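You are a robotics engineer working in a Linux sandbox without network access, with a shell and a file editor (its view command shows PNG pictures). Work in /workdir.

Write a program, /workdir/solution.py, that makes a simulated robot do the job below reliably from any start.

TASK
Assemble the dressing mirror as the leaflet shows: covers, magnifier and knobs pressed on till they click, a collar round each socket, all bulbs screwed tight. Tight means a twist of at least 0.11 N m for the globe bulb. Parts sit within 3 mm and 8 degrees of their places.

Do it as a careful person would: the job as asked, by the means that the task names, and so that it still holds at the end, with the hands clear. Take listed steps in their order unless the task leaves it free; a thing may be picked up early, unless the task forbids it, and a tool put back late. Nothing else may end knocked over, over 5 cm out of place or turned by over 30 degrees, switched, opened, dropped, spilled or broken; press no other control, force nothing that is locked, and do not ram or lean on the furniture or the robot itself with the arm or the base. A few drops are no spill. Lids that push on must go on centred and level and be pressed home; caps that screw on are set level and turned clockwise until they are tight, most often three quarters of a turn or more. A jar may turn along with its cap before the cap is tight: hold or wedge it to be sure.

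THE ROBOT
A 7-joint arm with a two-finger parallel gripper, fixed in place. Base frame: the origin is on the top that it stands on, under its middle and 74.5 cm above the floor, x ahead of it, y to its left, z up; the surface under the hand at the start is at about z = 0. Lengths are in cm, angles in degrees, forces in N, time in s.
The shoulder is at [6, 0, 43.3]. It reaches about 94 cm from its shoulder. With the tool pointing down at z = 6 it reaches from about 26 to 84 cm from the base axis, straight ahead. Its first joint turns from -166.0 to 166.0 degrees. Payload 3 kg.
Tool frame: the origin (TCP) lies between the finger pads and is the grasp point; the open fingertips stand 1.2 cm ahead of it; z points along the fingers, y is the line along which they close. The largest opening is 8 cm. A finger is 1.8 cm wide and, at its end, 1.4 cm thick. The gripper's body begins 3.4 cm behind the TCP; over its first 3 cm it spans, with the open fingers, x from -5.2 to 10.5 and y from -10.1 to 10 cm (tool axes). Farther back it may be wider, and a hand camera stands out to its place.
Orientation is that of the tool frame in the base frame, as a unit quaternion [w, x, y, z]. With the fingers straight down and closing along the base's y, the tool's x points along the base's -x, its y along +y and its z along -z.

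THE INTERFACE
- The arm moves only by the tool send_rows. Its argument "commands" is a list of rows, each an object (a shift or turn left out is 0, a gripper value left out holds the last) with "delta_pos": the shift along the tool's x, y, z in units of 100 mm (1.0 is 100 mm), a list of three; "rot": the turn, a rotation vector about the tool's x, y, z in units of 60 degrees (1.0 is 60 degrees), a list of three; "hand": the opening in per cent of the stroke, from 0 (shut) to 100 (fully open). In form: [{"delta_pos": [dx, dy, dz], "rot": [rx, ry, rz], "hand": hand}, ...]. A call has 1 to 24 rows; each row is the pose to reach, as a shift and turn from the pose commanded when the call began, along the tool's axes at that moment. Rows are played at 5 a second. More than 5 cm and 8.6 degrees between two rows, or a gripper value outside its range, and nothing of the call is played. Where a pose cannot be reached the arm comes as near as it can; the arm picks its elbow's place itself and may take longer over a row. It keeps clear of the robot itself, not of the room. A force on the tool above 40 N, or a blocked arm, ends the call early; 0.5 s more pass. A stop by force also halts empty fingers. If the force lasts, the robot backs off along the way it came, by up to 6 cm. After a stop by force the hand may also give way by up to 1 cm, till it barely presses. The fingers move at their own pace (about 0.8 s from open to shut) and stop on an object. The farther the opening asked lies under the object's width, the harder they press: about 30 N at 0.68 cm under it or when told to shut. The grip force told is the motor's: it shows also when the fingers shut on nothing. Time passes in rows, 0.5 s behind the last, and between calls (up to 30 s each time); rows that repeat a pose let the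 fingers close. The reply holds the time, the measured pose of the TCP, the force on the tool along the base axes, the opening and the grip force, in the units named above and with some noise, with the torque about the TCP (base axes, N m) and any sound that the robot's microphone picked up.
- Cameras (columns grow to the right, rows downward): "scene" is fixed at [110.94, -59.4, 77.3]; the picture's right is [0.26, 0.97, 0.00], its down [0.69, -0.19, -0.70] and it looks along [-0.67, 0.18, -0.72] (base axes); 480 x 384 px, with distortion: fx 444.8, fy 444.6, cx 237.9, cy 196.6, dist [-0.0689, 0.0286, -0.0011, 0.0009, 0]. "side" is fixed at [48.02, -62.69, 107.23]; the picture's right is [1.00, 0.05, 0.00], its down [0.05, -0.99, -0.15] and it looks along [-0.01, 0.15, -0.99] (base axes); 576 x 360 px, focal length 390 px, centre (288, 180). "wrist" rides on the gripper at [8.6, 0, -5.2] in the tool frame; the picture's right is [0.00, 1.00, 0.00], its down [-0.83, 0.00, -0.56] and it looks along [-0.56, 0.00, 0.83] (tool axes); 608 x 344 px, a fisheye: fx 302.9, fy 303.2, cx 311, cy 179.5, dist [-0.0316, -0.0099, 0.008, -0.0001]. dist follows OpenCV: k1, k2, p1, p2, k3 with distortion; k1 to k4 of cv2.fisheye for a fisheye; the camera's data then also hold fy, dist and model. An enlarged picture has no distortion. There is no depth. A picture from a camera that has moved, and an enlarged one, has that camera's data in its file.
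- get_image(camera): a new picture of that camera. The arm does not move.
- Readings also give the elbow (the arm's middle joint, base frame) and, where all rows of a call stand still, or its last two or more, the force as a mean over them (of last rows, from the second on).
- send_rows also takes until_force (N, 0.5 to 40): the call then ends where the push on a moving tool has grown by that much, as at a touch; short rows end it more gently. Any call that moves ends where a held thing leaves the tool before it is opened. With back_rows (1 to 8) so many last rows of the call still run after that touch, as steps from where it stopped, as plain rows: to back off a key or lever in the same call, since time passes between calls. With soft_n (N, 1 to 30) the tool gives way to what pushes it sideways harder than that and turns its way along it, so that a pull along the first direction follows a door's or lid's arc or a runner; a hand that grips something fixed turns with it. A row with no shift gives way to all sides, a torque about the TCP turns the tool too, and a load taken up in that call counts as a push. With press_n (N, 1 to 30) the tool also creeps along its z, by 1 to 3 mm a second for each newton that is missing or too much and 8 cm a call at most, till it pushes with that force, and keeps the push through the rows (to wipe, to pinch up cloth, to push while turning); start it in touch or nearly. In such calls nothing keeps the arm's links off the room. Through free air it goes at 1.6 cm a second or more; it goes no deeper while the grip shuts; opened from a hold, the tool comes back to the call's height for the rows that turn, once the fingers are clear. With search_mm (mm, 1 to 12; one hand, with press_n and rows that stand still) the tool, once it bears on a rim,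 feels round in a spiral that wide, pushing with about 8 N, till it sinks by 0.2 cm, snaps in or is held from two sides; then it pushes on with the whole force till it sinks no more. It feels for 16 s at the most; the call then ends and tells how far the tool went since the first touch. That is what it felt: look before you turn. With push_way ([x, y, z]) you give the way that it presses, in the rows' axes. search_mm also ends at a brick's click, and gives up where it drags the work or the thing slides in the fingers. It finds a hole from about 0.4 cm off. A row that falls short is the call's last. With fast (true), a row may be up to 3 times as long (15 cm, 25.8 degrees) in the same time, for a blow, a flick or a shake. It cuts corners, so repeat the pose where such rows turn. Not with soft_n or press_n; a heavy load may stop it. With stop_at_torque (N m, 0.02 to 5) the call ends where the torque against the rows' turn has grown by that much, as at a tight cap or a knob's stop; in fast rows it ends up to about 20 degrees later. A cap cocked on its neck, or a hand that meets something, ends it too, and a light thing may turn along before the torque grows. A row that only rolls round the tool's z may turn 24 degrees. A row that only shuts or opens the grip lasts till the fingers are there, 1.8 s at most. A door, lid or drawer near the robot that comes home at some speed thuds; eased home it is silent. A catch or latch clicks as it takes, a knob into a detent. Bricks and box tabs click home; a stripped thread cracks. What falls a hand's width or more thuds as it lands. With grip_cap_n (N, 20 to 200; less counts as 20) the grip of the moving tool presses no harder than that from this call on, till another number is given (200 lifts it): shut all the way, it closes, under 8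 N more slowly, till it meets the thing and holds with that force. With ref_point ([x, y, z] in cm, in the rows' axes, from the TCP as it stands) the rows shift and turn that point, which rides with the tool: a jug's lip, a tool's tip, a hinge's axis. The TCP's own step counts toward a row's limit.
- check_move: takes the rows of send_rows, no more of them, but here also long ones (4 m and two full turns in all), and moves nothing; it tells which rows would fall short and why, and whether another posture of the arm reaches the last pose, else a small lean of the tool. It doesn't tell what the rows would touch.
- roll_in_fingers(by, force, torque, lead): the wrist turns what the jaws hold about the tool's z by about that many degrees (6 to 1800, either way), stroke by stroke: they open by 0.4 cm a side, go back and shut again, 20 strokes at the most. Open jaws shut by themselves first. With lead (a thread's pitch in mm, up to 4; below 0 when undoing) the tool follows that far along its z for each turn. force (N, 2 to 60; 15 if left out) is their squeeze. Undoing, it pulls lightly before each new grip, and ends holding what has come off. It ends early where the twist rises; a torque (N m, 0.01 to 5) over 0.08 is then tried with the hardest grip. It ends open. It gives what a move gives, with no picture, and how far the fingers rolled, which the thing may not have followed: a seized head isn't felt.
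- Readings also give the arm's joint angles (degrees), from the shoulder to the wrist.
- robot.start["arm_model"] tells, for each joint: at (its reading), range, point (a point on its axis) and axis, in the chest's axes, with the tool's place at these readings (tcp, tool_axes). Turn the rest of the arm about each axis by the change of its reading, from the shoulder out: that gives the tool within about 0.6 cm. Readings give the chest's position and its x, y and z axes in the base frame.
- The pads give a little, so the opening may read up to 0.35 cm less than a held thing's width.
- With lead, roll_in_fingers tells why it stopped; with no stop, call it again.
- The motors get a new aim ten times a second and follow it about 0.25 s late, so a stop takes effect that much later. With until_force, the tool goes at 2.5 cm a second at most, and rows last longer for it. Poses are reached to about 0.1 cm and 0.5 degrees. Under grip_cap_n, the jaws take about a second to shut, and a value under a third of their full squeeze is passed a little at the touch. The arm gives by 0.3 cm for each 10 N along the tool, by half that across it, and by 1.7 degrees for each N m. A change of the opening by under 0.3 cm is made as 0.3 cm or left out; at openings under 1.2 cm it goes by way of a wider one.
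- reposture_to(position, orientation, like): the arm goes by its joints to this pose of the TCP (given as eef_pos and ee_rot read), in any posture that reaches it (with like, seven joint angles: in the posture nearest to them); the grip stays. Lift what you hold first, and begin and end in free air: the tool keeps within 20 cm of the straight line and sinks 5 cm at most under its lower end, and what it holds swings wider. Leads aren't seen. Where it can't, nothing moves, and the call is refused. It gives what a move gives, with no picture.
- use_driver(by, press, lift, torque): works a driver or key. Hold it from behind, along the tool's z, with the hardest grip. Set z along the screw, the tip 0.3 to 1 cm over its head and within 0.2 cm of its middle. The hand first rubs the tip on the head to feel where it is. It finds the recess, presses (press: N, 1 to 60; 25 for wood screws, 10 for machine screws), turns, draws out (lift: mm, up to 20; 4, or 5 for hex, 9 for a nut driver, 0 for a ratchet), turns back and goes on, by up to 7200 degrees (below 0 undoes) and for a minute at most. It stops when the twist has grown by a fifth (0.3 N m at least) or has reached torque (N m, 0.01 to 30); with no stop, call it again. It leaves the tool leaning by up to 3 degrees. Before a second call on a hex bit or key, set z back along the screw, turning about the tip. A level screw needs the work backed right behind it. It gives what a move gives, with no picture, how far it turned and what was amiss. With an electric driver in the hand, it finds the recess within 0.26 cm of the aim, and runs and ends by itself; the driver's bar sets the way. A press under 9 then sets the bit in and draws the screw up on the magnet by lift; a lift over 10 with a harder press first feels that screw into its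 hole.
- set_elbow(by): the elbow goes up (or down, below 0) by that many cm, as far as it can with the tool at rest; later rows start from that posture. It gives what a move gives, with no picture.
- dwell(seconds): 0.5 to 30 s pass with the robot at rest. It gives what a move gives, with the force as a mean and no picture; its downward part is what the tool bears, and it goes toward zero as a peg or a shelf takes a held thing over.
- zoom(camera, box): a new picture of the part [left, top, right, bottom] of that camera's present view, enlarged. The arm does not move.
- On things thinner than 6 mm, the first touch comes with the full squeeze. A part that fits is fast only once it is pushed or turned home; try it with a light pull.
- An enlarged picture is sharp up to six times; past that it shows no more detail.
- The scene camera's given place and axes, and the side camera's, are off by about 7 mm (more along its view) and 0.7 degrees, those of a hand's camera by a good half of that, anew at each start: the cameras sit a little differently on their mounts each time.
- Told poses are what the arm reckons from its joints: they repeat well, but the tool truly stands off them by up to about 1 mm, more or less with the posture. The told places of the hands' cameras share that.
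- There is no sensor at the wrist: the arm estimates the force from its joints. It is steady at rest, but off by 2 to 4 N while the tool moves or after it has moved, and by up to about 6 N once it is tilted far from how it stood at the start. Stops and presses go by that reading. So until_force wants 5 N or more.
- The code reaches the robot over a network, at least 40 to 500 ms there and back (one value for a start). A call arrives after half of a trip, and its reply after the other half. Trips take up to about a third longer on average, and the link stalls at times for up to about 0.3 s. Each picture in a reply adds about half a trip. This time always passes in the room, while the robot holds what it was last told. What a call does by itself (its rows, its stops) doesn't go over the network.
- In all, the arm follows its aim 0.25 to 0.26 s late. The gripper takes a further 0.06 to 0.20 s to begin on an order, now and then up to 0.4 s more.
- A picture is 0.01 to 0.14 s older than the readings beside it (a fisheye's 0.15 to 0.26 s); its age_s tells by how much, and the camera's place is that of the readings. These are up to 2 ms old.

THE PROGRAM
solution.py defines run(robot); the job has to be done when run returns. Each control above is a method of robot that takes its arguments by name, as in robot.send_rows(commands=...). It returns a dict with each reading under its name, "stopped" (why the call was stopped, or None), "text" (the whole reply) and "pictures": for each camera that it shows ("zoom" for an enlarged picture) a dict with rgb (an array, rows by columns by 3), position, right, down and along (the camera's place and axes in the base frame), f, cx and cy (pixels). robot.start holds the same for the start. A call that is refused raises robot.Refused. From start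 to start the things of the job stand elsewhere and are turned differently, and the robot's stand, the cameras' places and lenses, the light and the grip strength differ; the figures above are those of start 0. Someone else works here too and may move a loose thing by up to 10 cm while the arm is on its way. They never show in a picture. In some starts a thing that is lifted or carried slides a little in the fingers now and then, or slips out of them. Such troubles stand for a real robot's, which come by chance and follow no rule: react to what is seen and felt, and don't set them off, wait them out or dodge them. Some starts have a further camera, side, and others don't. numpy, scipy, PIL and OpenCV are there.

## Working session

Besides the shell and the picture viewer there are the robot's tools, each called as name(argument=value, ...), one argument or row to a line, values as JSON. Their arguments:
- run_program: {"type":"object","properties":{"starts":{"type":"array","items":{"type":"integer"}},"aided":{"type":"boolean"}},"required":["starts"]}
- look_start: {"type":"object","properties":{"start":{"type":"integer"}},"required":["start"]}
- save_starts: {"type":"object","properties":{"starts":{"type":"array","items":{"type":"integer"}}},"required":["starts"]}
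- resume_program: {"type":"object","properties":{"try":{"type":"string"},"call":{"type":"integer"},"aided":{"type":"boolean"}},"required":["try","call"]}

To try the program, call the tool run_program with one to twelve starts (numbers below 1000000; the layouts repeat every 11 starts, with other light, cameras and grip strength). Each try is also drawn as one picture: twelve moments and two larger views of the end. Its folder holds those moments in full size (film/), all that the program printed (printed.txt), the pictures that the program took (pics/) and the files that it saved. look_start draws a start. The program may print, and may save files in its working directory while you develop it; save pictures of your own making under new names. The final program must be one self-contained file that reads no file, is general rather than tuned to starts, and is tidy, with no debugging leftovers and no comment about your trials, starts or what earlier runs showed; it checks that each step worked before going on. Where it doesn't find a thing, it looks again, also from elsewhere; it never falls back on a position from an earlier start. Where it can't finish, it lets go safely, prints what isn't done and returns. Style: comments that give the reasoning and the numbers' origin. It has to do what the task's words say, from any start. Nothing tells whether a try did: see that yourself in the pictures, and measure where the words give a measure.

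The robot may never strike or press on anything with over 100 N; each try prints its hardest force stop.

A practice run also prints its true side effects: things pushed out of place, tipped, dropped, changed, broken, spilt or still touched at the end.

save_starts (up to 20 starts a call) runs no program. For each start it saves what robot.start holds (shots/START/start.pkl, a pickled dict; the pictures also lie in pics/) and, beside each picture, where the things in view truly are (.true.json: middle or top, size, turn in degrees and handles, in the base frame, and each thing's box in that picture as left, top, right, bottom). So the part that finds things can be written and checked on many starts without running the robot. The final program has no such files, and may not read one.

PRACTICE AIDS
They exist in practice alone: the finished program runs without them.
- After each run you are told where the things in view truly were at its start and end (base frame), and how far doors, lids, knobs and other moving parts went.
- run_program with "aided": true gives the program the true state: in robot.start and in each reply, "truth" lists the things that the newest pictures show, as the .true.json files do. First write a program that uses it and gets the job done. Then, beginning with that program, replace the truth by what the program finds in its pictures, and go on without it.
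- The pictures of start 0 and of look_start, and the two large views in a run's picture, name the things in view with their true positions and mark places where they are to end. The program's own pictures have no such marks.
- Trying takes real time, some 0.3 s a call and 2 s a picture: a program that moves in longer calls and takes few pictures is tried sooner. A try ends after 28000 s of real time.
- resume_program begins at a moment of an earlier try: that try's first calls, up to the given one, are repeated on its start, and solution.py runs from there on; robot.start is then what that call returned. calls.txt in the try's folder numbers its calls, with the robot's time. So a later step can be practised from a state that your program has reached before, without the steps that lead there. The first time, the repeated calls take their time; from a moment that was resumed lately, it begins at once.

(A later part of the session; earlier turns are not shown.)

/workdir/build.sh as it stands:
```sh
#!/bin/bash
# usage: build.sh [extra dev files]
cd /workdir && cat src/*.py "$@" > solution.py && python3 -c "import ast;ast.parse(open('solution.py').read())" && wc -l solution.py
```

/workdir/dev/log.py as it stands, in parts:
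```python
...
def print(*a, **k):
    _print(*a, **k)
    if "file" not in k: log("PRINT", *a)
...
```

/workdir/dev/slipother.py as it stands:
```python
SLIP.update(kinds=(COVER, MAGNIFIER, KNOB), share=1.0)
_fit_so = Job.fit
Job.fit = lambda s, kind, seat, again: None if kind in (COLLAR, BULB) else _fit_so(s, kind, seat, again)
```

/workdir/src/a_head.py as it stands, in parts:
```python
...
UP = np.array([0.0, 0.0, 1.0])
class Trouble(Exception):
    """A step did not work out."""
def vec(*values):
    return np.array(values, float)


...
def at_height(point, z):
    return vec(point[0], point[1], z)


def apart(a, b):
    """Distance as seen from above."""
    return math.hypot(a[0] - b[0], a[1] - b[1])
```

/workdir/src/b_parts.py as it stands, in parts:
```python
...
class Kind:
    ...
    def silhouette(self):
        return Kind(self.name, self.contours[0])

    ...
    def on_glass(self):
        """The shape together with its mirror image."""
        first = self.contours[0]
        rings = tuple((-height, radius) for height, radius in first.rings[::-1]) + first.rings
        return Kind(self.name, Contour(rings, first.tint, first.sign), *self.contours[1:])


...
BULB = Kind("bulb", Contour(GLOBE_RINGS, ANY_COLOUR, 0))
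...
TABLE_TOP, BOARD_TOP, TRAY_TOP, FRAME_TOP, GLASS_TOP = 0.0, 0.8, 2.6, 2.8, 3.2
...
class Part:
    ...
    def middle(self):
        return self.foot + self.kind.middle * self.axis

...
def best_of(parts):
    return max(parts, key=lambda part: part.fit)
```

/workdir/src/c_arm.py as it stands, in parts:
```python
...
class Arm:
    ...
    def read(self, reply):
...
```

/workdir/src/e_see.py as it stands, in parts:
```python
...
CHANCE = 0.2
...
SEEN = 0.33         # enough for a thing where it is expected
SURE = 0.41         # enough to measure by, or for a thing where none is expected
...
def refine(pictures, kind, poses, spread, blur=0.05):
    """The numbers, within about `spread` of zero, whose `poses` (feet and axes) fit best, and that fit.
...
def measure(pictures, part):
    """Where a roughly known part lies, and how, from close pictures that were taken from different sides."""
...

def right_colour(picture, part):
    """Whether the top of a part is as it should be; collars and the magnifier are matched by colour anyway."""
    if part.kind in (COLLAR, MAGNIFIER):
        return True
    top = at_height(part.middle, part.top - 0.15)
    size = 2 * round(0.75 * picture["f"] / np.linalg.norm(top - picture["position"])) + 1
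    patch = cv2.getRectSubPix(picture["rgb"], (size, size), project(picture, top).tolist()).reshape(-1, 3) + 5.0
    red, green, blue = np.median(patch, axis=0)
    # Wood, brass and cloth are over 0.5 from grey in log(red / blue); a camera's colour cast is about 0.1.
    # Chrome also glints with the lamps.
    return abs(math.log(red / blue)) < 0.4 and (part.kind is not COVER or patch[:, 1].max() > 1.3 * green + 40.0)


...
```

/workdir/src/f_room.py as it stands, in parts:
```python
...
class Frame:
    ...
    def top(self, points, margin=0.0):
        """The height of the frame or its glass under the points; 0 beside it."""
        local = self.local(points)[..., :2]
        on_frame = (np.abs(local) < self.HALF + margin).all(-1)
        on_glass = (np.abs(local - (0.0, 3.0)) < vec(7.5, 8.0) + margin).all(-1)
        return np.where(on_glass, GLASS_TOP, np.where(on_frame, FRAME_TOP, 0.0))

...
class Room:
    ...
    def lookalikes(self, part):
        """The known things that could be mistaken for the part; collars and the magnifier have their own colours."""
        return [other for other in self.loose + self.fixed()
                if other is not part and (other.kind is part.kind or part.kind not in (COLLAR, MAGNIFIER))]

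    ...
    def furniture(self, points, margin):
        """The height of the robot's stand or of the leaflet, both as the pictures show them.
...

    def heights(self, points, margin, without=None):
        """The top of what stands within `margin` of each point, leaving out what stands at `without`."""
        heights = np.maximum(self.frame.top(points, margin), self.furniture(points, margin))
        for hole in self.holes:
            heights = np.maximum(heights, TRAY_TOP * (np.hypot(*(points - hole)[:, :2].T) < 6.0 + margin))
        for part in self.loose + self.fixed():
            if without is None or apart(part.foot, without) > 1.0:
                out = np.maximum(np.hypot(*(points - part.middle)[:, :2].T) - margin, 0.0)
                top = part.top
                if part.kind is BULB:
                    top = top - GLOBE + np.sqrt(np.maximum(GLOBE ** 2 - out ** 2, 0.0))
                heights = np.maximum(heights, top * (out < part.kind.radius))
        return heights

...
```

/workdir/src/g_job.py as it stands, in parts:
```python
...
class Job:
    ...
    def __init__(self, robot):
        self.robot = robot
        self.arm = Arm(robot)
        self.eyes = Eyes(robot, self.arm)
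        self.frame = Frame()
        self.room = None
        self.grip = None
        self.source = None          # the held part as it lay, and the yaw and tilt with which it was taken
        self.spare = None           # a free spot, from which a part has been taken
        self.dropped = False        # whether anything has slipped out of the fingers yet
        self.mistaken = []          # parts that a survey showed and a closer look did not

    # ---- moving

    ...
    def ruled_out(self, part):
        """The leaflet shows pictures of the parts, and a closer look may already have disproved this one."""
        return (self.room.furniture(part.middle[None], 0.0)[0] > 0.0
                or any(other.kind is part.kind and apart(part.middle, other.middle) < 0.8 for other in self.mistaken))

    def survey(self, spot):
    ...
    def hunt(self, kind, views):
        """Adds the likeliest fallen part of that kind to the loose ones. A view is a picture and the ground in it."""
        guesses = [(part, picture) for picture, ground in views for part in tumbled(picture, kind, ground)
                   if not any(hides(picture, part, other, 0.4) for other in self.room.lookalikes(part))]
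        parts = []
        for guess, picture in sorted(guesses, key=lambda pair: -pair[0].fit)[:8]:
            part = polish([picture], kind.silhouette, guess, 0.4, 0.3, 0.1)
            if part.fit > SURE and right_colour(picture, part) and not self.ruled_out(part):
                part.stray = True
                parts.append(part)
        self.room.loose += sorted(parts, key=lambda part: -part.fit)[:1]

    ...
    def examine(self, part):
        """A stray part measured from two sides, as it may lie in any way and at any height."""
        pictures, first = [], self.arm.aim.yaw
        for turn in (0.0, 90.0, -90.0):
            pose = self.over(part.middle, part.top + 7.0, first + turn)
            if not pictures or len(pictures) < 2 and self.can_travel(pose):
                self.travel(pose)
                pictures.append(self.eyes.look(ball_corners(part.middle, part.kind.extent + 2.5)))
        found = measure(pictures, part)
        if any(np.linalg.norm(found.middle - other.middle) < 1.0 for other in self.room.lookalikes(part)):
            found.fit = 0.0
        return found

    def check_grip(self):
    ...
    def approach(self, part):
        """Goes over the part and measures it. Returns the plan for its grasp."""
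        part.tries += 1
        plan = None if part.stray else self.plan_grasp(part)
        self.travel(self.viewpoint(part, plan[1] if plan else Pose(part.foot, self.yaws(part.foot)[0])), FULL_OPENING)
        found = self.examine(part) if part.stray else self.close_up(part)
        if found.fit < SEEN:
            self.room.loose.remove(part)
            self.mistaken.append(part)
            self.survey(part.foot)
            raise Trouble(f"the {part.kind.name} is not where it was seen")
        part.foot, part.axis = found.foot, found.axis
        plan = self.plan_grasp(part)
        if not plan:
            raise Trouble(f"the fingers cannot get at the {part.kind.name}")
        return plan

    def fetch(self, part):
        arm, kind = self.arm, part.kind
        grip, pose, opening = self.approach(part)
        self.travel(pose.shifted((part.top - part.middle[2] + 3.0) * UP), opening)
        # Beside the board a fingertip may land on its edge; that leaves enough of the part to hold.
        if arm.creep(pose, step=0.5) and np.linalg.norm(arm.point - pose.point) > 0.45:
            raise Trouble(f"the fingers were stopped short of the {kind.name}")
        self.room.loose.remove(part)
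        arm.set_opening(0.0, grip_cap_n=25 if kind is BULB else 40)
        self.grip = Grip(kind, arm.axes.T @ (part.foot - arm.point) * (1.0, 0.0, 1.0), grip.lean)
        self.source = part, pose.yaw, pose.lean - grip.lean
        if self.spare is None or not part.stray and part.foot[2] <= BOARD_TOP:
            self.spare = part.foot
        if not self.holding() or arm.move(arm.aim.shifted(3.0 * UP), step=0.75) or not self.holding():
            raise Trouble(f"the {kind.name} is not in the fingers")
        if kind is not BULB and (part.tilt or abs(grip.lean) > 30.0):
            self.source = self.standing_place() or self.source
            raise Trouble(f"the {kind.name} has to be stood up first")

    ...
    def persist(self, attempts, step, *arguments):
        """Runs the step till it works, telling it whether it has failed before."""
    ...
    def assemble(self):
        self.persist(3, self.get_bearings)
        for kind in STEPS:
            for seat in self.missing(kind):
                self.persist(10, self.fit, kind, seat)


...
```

View /workdir/pics/x7.png

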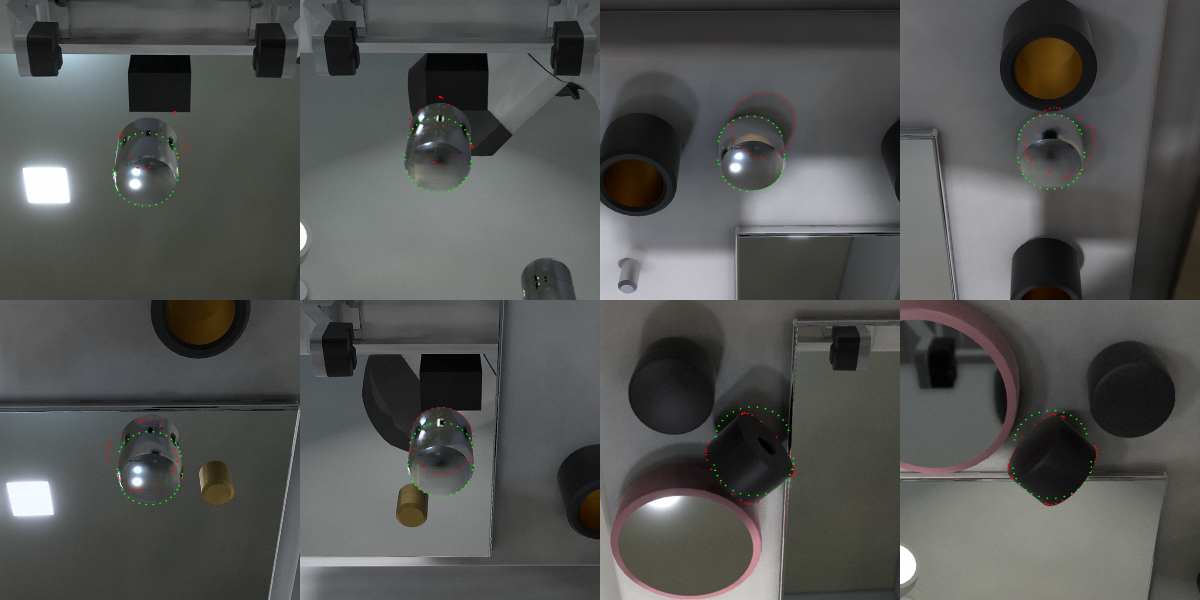

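```bash
cd /workdir && python3 - <<'E'
def sub(path, old, new):
    s = open(path).read(); assert s.count(old) == 1, (path, old, s.count(old)); open(path, "w").write(s.replace(old, new))
sub("src/e_see.py", '''def right_colour(picture, part):''', '''def measure_upright(pictures, kind, foot):
    """Like `measure`, for a part that stands at the height of `foot`. On the glass its outline includes its image."""
    shape = kind.silhouette.on_glass() if foot[2] == GLASS_TOP else kind.silhouette
    for reach, blur in ((1.5, 0.1), (0.2, 0.06)):
        shift, fit = refine(pictures, shape, lambda shifts: (foot + shifts @ np.eye(2, 3), UP), vec(reach, reach), blur)
        foot = foot + (*shift, 0.0)
    return Part(kind, foot, fit)


def right_colour(picture, part):''')
sub("src/f_room.py", '''    def heights(self, points, margin, without=None):''', '''    def admits(self, part):
        """No part lies inside the frame, and those on the leaflet are only pictures."""
        return part.middle[2] > self.frame.top(part.middle, -0.5) and not self.furniture(part.middle[None], 0.0)[0]

    def heights(self, points, margin, without=None):''')
sub("src/g_job.py", '''        """The leaflet shows pictures of the parts, and a closer look may already have disproved this one."""
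        return (self.room.furniture(part.middle[None], 0.0)[0] > 0.0
                or any(other.kind is part.kind and apart(part.middle, other.middle) < 0.8 for other in self.mistaken))
''', '''        """Whether the part cannot be there, or a closer look has already disproved it."""
        disproved = any(other.kind is part.kind and apart(part.middle, other.middle) < 0.8 for other in self.mistaken)
        return disproved or not self.room.admits(part)
''')
sub("src/g_job.py", '''        found = measure(pictures, part)
        if any(np.linalg.norm(found.middle - other.middle) < 1.0 for other in self.room.lookalikes(part)):
            found.fit = 0.0
        return found
''', '''        readings, level = [measure(pictures, part)], float(self.frame.top(part.middle))
        if level and part.kind is not BULB:     # white paint and the glass give faint outlines, which mislead a free fit
            readings.append(measure_upright(pictures, part.kind, at_height(part.middle, level)))
        for found in readings:
            known = any(np.linalg.norm(found.middle - other.middle) < 1.0 for other in self.room.lookalikes(part))
            if known or not self.room.admits(found):
                found.fit = 0.0
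        return best_of(readings)
''')
E
./build.sh dev/log.py dev/slip.py dev/slipother.py; awk 'length>120{print FILENAME": "FNR": "length": "$0}' src/*.py
```

```text
1506 solution.py
src/g_job.py: 241: 121:         if level and part.kind is not BULB:     # white paint and the glass give faint outlines, which mislead a free fit
```

run_program(
  starts=[2,8,9,6],
  aided=true,
)

```text
start 2: the program ran to its end; ended at 594 s after 334 calls; force stops 0; side effects: none; picture: runs/024_start2/film.png
truly, at the start (base frame, cm): dressing mirror frame middle [38.9, -40.3, 2.3], turned 0.0 degrees; socket collar middle [3.5, -36.3, 1.6], turned 0.0 degrees; socket collar middle [11.0, -36.3, 1.6], turned 0.0 degrees; socket collar middle [18.5, -36.3, 1.6], turned 0.0 degrees; socket collar middle [3.5, -29.7, 1.6], turned 0.0 degrees; socket collar middle [11.0, -29.7, 1.6], turned 0.0 degrees; socket collar middle [18.5, -29.7, 1.6], turned 0.0 degrees; globe bulb middle [66.3, -45.4, 4.5], turned -9.0 degrees; globe bulb middle [76.2, -47.0, 4.5], turned -9.0 degrees; globe bulb middle [67.6, -37.5, 4.5], turned -9.0 degrees; globe bulb middle [77.5, -39.1, 4.5], turned -9.0 degrees; globe bulb middle [68.9, -29.6, 4.5], turned -9.0 degrees; globe bulb middle [78.8, -31.2, 4.5], turned -9.0 degrees; dimmer knob middle [2.0, -42.7, 1.6], turned 0.0 degrees; dimmer knob middle [7.5, -42.7, 1.6], turned 0.0 degrees; screw cover middle [4.0, -48.0, 1.4], turned 0.0 degrees
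truly, at the end (base frame, cm): dressing mirror frame middle [38.5, -40.2, 2.3], turned 0.0 degrees; socket collar middle [3.5, -36.3, 1.6], turned 0.0 degrees; socket collar middle [11.0, -36.3, 1.6], turned 0.0 degrees; socket collar middle [18.5, -36.3, 1.6], turned 0.0 degrees; socket collar middle [3.5, -29.7, 1.6], turned 0.0 degrees; socket collar middle [11.0, -29.7, 1.6], turned 0.0 degrees; socket collar middle [18.5, -29.7, 1.6], turned 0.0 degrees; globe bulb middle [66.3, -45.4, 4.5], turned -9.0 degrees; globe bulb middle [76.2, -47.0, 4.5], turned -9.0 degrees; globe bulb middle [67.6, -37.5, 4.5], turned -9.0 degrees; globe bulb middle [77.5, -39.1, 4.5], turned -9.0 degrees; globe bulb middle [68.9, -29.6, 4.5], turned -9.0 degrees; globe bulb middle [78.8, -31.2, 4.5], turned -9.0 degrees; dimmer knob middle [44.4, -48.8, 3.6], turned -166.0 degrees; dimmer knob middle [32.8, -48.9, 3.6], turned -2.0 degrees; screw cover middle [43.5, -31.6, 3.8], turned 0.0 degrees
Trying again: forced drop.
Trying again: forced drop.
Trying again: forced drop.
Trying again: forced drop.
Trying again: forced drop.
Trying again: the knob has to be stood up first.
Not fitted: 6 x collar, 6 x bulb
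real 640

start 8: the program ran to its end; ended at 755 s after 434 calls; force stops 0; side effects: none; picture: runs/024_start8/film.png
truly, at the start (base frame, cm): dressing mirror frame middle [38.6, -38.1, 2.3], turned -2.0 degrees; socket collar middle [3.5, -36.3, 1.6], turned 0.0 degrees; socket collar middle [11.0, -36.3, 1.6], turned 0.0 degrees; socket collar middle [18.5, -36.3, 1.6], turned 0.0 degrees; socket collar middle [3.5, -29.7, 1.6], turned 0.0 degrees; socket collar middle [11.0, -29.7, 1.6], turned 0.0 degrees; socket collar middle [18.5, -29.7, 1.6], turned 0.0 degrees; globe bulb middle [68.2, -48.7, 4.5], turned 3.0 degrees; globe bulb middle [78.1, -48.3, 4.5], turned 3.0 degrees; globe bulb middle [67.8, -40.7, 4.5], turned 3.0 degrees; globe bulb middle [77.8, -40.3, 4.5], turned 3.0 degrees; globe bulb middle [67.4, -32.8, 4.5], turned 3.0 degrees; globe bulb middle [77.4, -32.3, 4.5], turned 3.0 degrees; dimmer knob middle [2.0, -42.7, 1.6], turned 0.0 degrees; dimmer knob middle [7.5, -42.7, 1.6], turned 0.0 degrees; screw cover middle [4.0, -48.0, 1.4], turned 0.0 degrees
truly, at the end (base frame, cm): dressing mirror frame middle [38.6, -38.1, 2.3], turned -2.0 degrees; socket collar middle [3.5, -36.3, 1.6], turned 0.0 degrees; socket collar middle [11.0, -36.3, 1.6], turned 0.0 degrees; socket collar middle [18.5, -36.3, 1.6], turned 0.0 degrees; socket collar middle [3.5, -29.7, 1.6], turned 0.0 degrees; socket collar middle [11.0, -29.7, 1.6], turned 0.0 degrees; socket collar middle [18.5, -29.7, 1.6], turned 0.0 degrees; globe bulb middle [68.2, -48.7, 4.5], turned 3.0 degrees; globe bulb middle [78.1, -48.3, 4.5], turned 3.0 degrees; globe bulb middle [67.8, -40.7, 4.5], turned 3.0 degrees; globe bulb middle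 [77.8, -40.3, 4.5], turned 3.0 degrees; globe bulb middle [67.4, -32.8, 4.5], turned 3.0 degrees; globe bulb middle [77.4, -32.3, 4.5], turned 3.0 degrees; dimmer knob middle [2.0, -42.7, 1.6], turned 0.0 degrees; dimmer knob middle [7.5, -42.7, 1.6], turned 0.0 degrees; screw cover middle [33.8, -29.3, 3.8], turned 0.0 degrees
Trying again: forced drop.
Trying again: the cover is not where it was seen.
Trying again: no loose cover is to be seen.
Trying again: the fingers cannot get at the cover.
Trying again: the cover is not where it was seen.
Trying again: no loose cover is to be seen.
Trying again: the fingers cannot get at the cover.
Trying again: the cover is not where it was seen.
Trying again: no loose cover is to be seen.
Trying again: the cover is not where it was seen.
Trying again: the cover is not where it was seen.
Stopped: no loose cover is to be seen.
Not fitted: 1 x cover, 1 x magnifier, 2 x knob, 6 x collar, 6 x bulb
real 1055

start 9: the program ran to its end; ended at 743 s after 393 calls; force stops 0; side effects: none; picture: runs/024_start9/film.png
truly, at the start (base frame, cm): dressing mirror frame middle [43.8, -31.1, 2.3], turned 4.0 degrees; socket collar middle [8.5, -31.3, 1.6], turned 0.0 degrees; socket collar middle [16.0, -31.3, 1.6], turned 0.0 degrees; socket collar middle [23.5, -31.3, 1.6], turned 0.0 degrees; socket collar middle [8.5, -24.7, 1.6], turned 0.0 degrees; socket collar middle [16.0, -24.7, 1.6], turned 0.0 degrees; socket collar middle [23.5, -24.7, 1.6], turned 0.0 degrees; globe bulb middle [68.2, -45.8, 4.5], turned -3.0 degrees; globe bulb middle [78.2, -46.4, 4.5], turned -3.0 degrees; globe bulb middle [68.7, -37.8, 4.5], turned -3.0 degrees; globe bulb middle [78.6, -38.4, 4.5], turned -3.0 degrees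; globe bulb middle [69.1, -29.8, 4.5], turned -3.0 degrees; globe bulb middle [79.1, -30.5, 4.5], turned -3.0 degrees; dimmer knob middle [7.0, -37.7, 1.6], turned 0.0 degrees; dimmer knob middle [12.5, -37.7, 1.6], turned 0.0 degrees; screw cover middle [9.0, -43.0, 1.4], turned 0.0 degrees
truly, at the end (base frame, cm): dressing mirror frame middle [43.8, -31.0, 2.3], turned 4.0 degrees; socket collar middle [8.5, -31.3, 1.6], turned 0.0 degrees; socket collar middle [16.0, -31.3, 1.6], turned 0.0 degrees; socket collar middle [23.5, -31.3, 1.6], turned 0.0 degrees; socket collar middle [8.5, -24.7, 1.6], turned 0.0 degrees; socket collar middle [16.0, -24.7, 1.6], turned 0.0 degrees; socket collar middle [23.5, -24.7, 1.6], turned 0.0 degrees; globe bulb middle [68.2, -45.8, 4.5], turned -3.0 degrees; globe bulb middle [78.2, -46.4, 4.5], turned -3.0 degrees; globe bulb middle [68.7, -37.8, 4.5], turned -4.0 degrees; globe bulb middle [78.6, -38.4, 4.5], turned -3.0 degrees; globe bulb middle [69.1, -29.8, 4.5], turned -3.0 degrees; globe bulb middle [79.1, -30.5, 4.5], turned -3.0 degrees; dimmer knob middle [7.0, -37.7, 1.6], turned 0.0 degrees; dimmer knob middle [12.5, -37.7, 1.6], turned 0.0 degrees; screw cover middle [21.5, -41.6, 2.7], turned 0.0 degrees
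Trying again: forced drop.
Trying again: forced drop.
Trying again: the cover is not where it was seen.
Trying again: the cover is not where it was seen.
Trying again: the cover is not in the fingers.
Trying again: the cover is not where it was seen.
Trying again: the cover is not where it was seen.
Trying again: no loose cover is to be seen.
Trying again: the cover is not where it was seen.
Trying again: the cover is not where it was seen.
Stopped: the cover is not where it was seen.
Not fitted: 1 x cover, 1 x magnifier, 2 x knob, 6 x collar, 6 x bulb
real 1005

start 6: the program ran to its end; ended at 1082 s after 736 calls; force stops 0; side effects: none; picture: runs/024_start6/film.png
truly, at the start (base frame, cm): dressing mirror frame middle [44.6, -33.3, 2.3], turned 6.0 degrees; socket collar middle [8.5, -31.3, 1.6], turned 0.0 degrees; socket collar middle [16.0, -31.3, 1.6], turned 0.0 degrees; socket collar middle [23.5, -31.3, 1.6], turned 0.0 degrees; socket collar middle [8.5, -24.7, 1.6], turned 0.0 degrees; socket collar middle [16.0, -24.7, 1.6], turned 0.0 degrees; socket collar middle [23.5, -24.7, 1.6], turned 0.0 degrees; globe bulb middle [71.8, -43.7, 4.5], turned 12.0 degrees; globe bulb middle [81.6, -41.7, 4.5], turned 12.0 degrees; globe bulb middle [70.2, -35.8, 4.5], turned 12.0 degrees; globe bulb middle [80.0, -33.9, 4.5], turned 12.0 degrees; globe bulb middle [68.6, -28.0, 4.5], turned 12.0 degrees; globe bulb middle [78.4, -26.0, 4.5], turned 12.0 degrees; dimmer knob middle [7.0, -37.7, 1.6], turned 0.0 degrees; dimmer knob middle [12.5, -37.7, 1.6], turned 0.0 degrees; screw cover middle [9.0, -43.0, 1.4], turned 0.0 degrees
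truly, at the end (base frame, cm): dressing mirror frame middle [44.6, -33.3, 2.3], turned 6.0 degrees; socket collar middle [8.5, -31.3, 1.6], turned 0.0 degrees; socket collar middle [16.0, -31.3, 1.6], turned 0.0 degrees; socket collar middle [23.5, -31.3, 1.6], turned 0.0 degrees; socket collar middle [8.5, -24.7, 1.6], turned 0.0 degrees; socket collar middle [16.0, -24.7, 1.6], turned 0.0 degrees; socket collar middle [23.5, -24.7, 1.6], turned 0.0 degrees; globe bulb middle [71.8, -43.7, 4.5], turned 12.0 degrees; globe bulb middle [81.6, -41.7, 4.5], turned 12.0 degrees; globe bulb middle [70.2, -35.8, 4.5], turned 12.0 degrees; globe bulb middle [80.0, -33.9, 4.5], turned 12.0 degrees; globe bulb middle [68.6, -28.0, 4.5], turned 12.0 degrees; globe bulb middle [78.4, -26.0, 4.5], turned 12.0 degrees; dimmer knob middle [6.4, -37.9, 1.6], turned -97.0 degrees; dimmer knob middle [39.7, -42.4, 3.6], turned -8.0 degrees; screw cover middle [48.8, -24.3, 3.8], turned -2.0 degrees
Trying again: forced drop.
Trying again: the fingers cannot get at the cover.
Trying again: forced drop.
Trying again: forced drop.
Trying again: forced drop.
Trying again: forced drop.
Trying again: no loose knob is to be seen.
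Trying again: no loose knob is to be seen.
Trying again: no loose knob is to be seen.
Trying again: no loose knob is to be seen.
Trying again: no loose knob is to be seen.
Trying again: no loose knob is to be seen.
Trying again: no loose knob is to be seen.
Trying again: no loose knob is to be seen.
Stopped: the knob has to be stood up first.
Not fitted: 1 x knob, 6 x collar, 6 x bulb
real 1390
```

```bash
cd /workdir && f() { grep -E "FORCED|examine|hunt|PLAN.*NONE|PRINT|survey|standing|limit" runs/024_start$1/log.txt | sed -E 's/(bul|col|mag)[0-9]+[?^]* ?//g; s/Trying again: //; s/array//g; s/np.float64//g; s/  +/ /g' | awk '{$2="";print}' | cut -c1-110 | grep -v "hunt.*\[\]"; }; f 6 | awk '$1>400' | head -14; echo ...; f 6 | tail -9; echo == 8; f 8 | sed -n 3,16p
```

```text
423.5  FORCED DROP knob [ 5.8 -8.54 8.99]
423.5  PRINT forced drop.
428.7  survey [ 51.16 -41.3 ]
456.2  survey [ 15.74 -46.2 ]
463.2  survey [ 13.79 -26.3 ]
473.1  survey [ 45.21 -39.3 ]
483.1  survey [ -2.76 -41.99]
491.8  survey [ 43.84 -25.37]
500.6  survey [ 72.88 -34.58]
500.6  PRINT no loose knob is to be seen.
524.7  survey [ 15.75 -46.21]
531.8  survey [ 13.79 -26.3 ]
541.7  survey [ 45.21 -39.29]
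551.5  survey [ -2.75 -42. ]
...
1027.8  survey [ 15.72 -46.19]
1034.6  survey [ 13.76 -26.29]
1044.2  hunt knob [(([ 54.25, -45.39, 2.08]), 0.42, 76)]
1044.2  survey [ 45.18 -39.28] kno42^?
1059.3  examine knob [ 55.67 -46.42 1.22] fit 0.42 tilt 91 moved [ 1.17 -0.33 -0.87]
1071.5  standing 90.8119700311695 (([ 6.96, -37.7 , 0.8 ]), 1, -51)
1071.5  PRINT Stopped: the knob has to be stood up first.
1082.3  PRINT Not fitted: 1 x knob, 6 x collar, 6 x bulb
1082.3  PRINT real 1390
== 8
52.2  FORCED DROP cover [-4.99 8.6 9.22]
52.2  PRINT forced drop.
57.2  survey [ 33.82 -29.33] kno73 kno69 cov49 cov54^?
70.8  examine cover [ 30.69 -33.04 3.06] fit 0.33 tilt 13 moved [-0.03 -0.07 0.24]
80.8  survey [ 30.82 -33.08] kno73 kno69 cov49
80.8  PRINT the cover is not where it was seen.
97.3  survey [ 8.21 -47.08] kno73 kno69 cov39
107.1  survey [ 8.85 -27.09] cov39 kno75 kno71
148.5  survey [ 8.21 -47.1 ] kno73 kno67
159.4  survey [ 8.83 -27.11] kno74 kno71
170.6  survey [ 38.32 -44.04] kno74 kno71
182.4  survey [ -9.59 -40.55] kno74 kno73
194.1  survey [ 38.76 -30.04] kno74 kno73
204.8  survey [ 66.37 -42.9 ] kno74 kno73
```

```bash
cd /workdir && ls runs/024_start8/film | tr '\n' ' '; python3 - <<'E'
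import cv2,glob
f=sorted(glob.glob('/workdir/runs/024_start8/film/*'))
ims=[cv2.imread(x) for x in f]; print([i.shape for i in ims][-4:])
E
```

```text
00_0s.png 01_29s.png 02_65s.png 03_90s.png 04_123s.png 05_178s.png 06_229s.png 07_331s.png 08_410s.png 09_510s.png 10_709s.png 11_755s.png [(400, 640, 3), (400, 640, 3), (400, 640, 3), (400, 640, 3)]
```

```bash
cd /workdir && python3 - <<'E'
def sub(path, old, new):
    s = open(path).read(); assert s.count(old) == 1, (path, old, s.count(old)); open(path, "w").write(s.replace(old, new))
P="src/g_job.py"
sub(P, "# white paint and the glass give faint outlines, which mislead a free fit", "# faint outlines on paint and glass mislead a free fit")
sub(P, '''        self.mistaken = []          # parts that a survey showed and a closer look did not
''', '''        self.mistaken = []          # parts that a survey showed and a closer look did not
        self.lenience = 0.0         # by how much a fit may fall short, once whole searches have found nothing
''')
sub(P, "part.fit > SURE and right_colour", "part.fit > SURE - self.lenience and right_colour")
sub(P, "        self.mistaken = []\n        raise", "        self.mistaken, self.lenience = [], min(self.lenience + 0.05, SEEN - CHANCE)\n        raise")
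sub(P, "if found.fit < SEEN:", "if found.fit < SEEN - self.lenience:")
sub(P, '''            raise Trouble(f"the {kind.name} is not in the fingers")
''', '''            raise Trouble(f"the {kind.name} is not in the fingers")
        self.lenience = 0.0
''')
sub(P, "self.persist(10,", "self.persist(12,")
E
awk 'length>120{print FILENAME": "FNR": "length": "$0}' src/*.py; ./build.sh dev/log.py
```

```text
1482 solution.py
```

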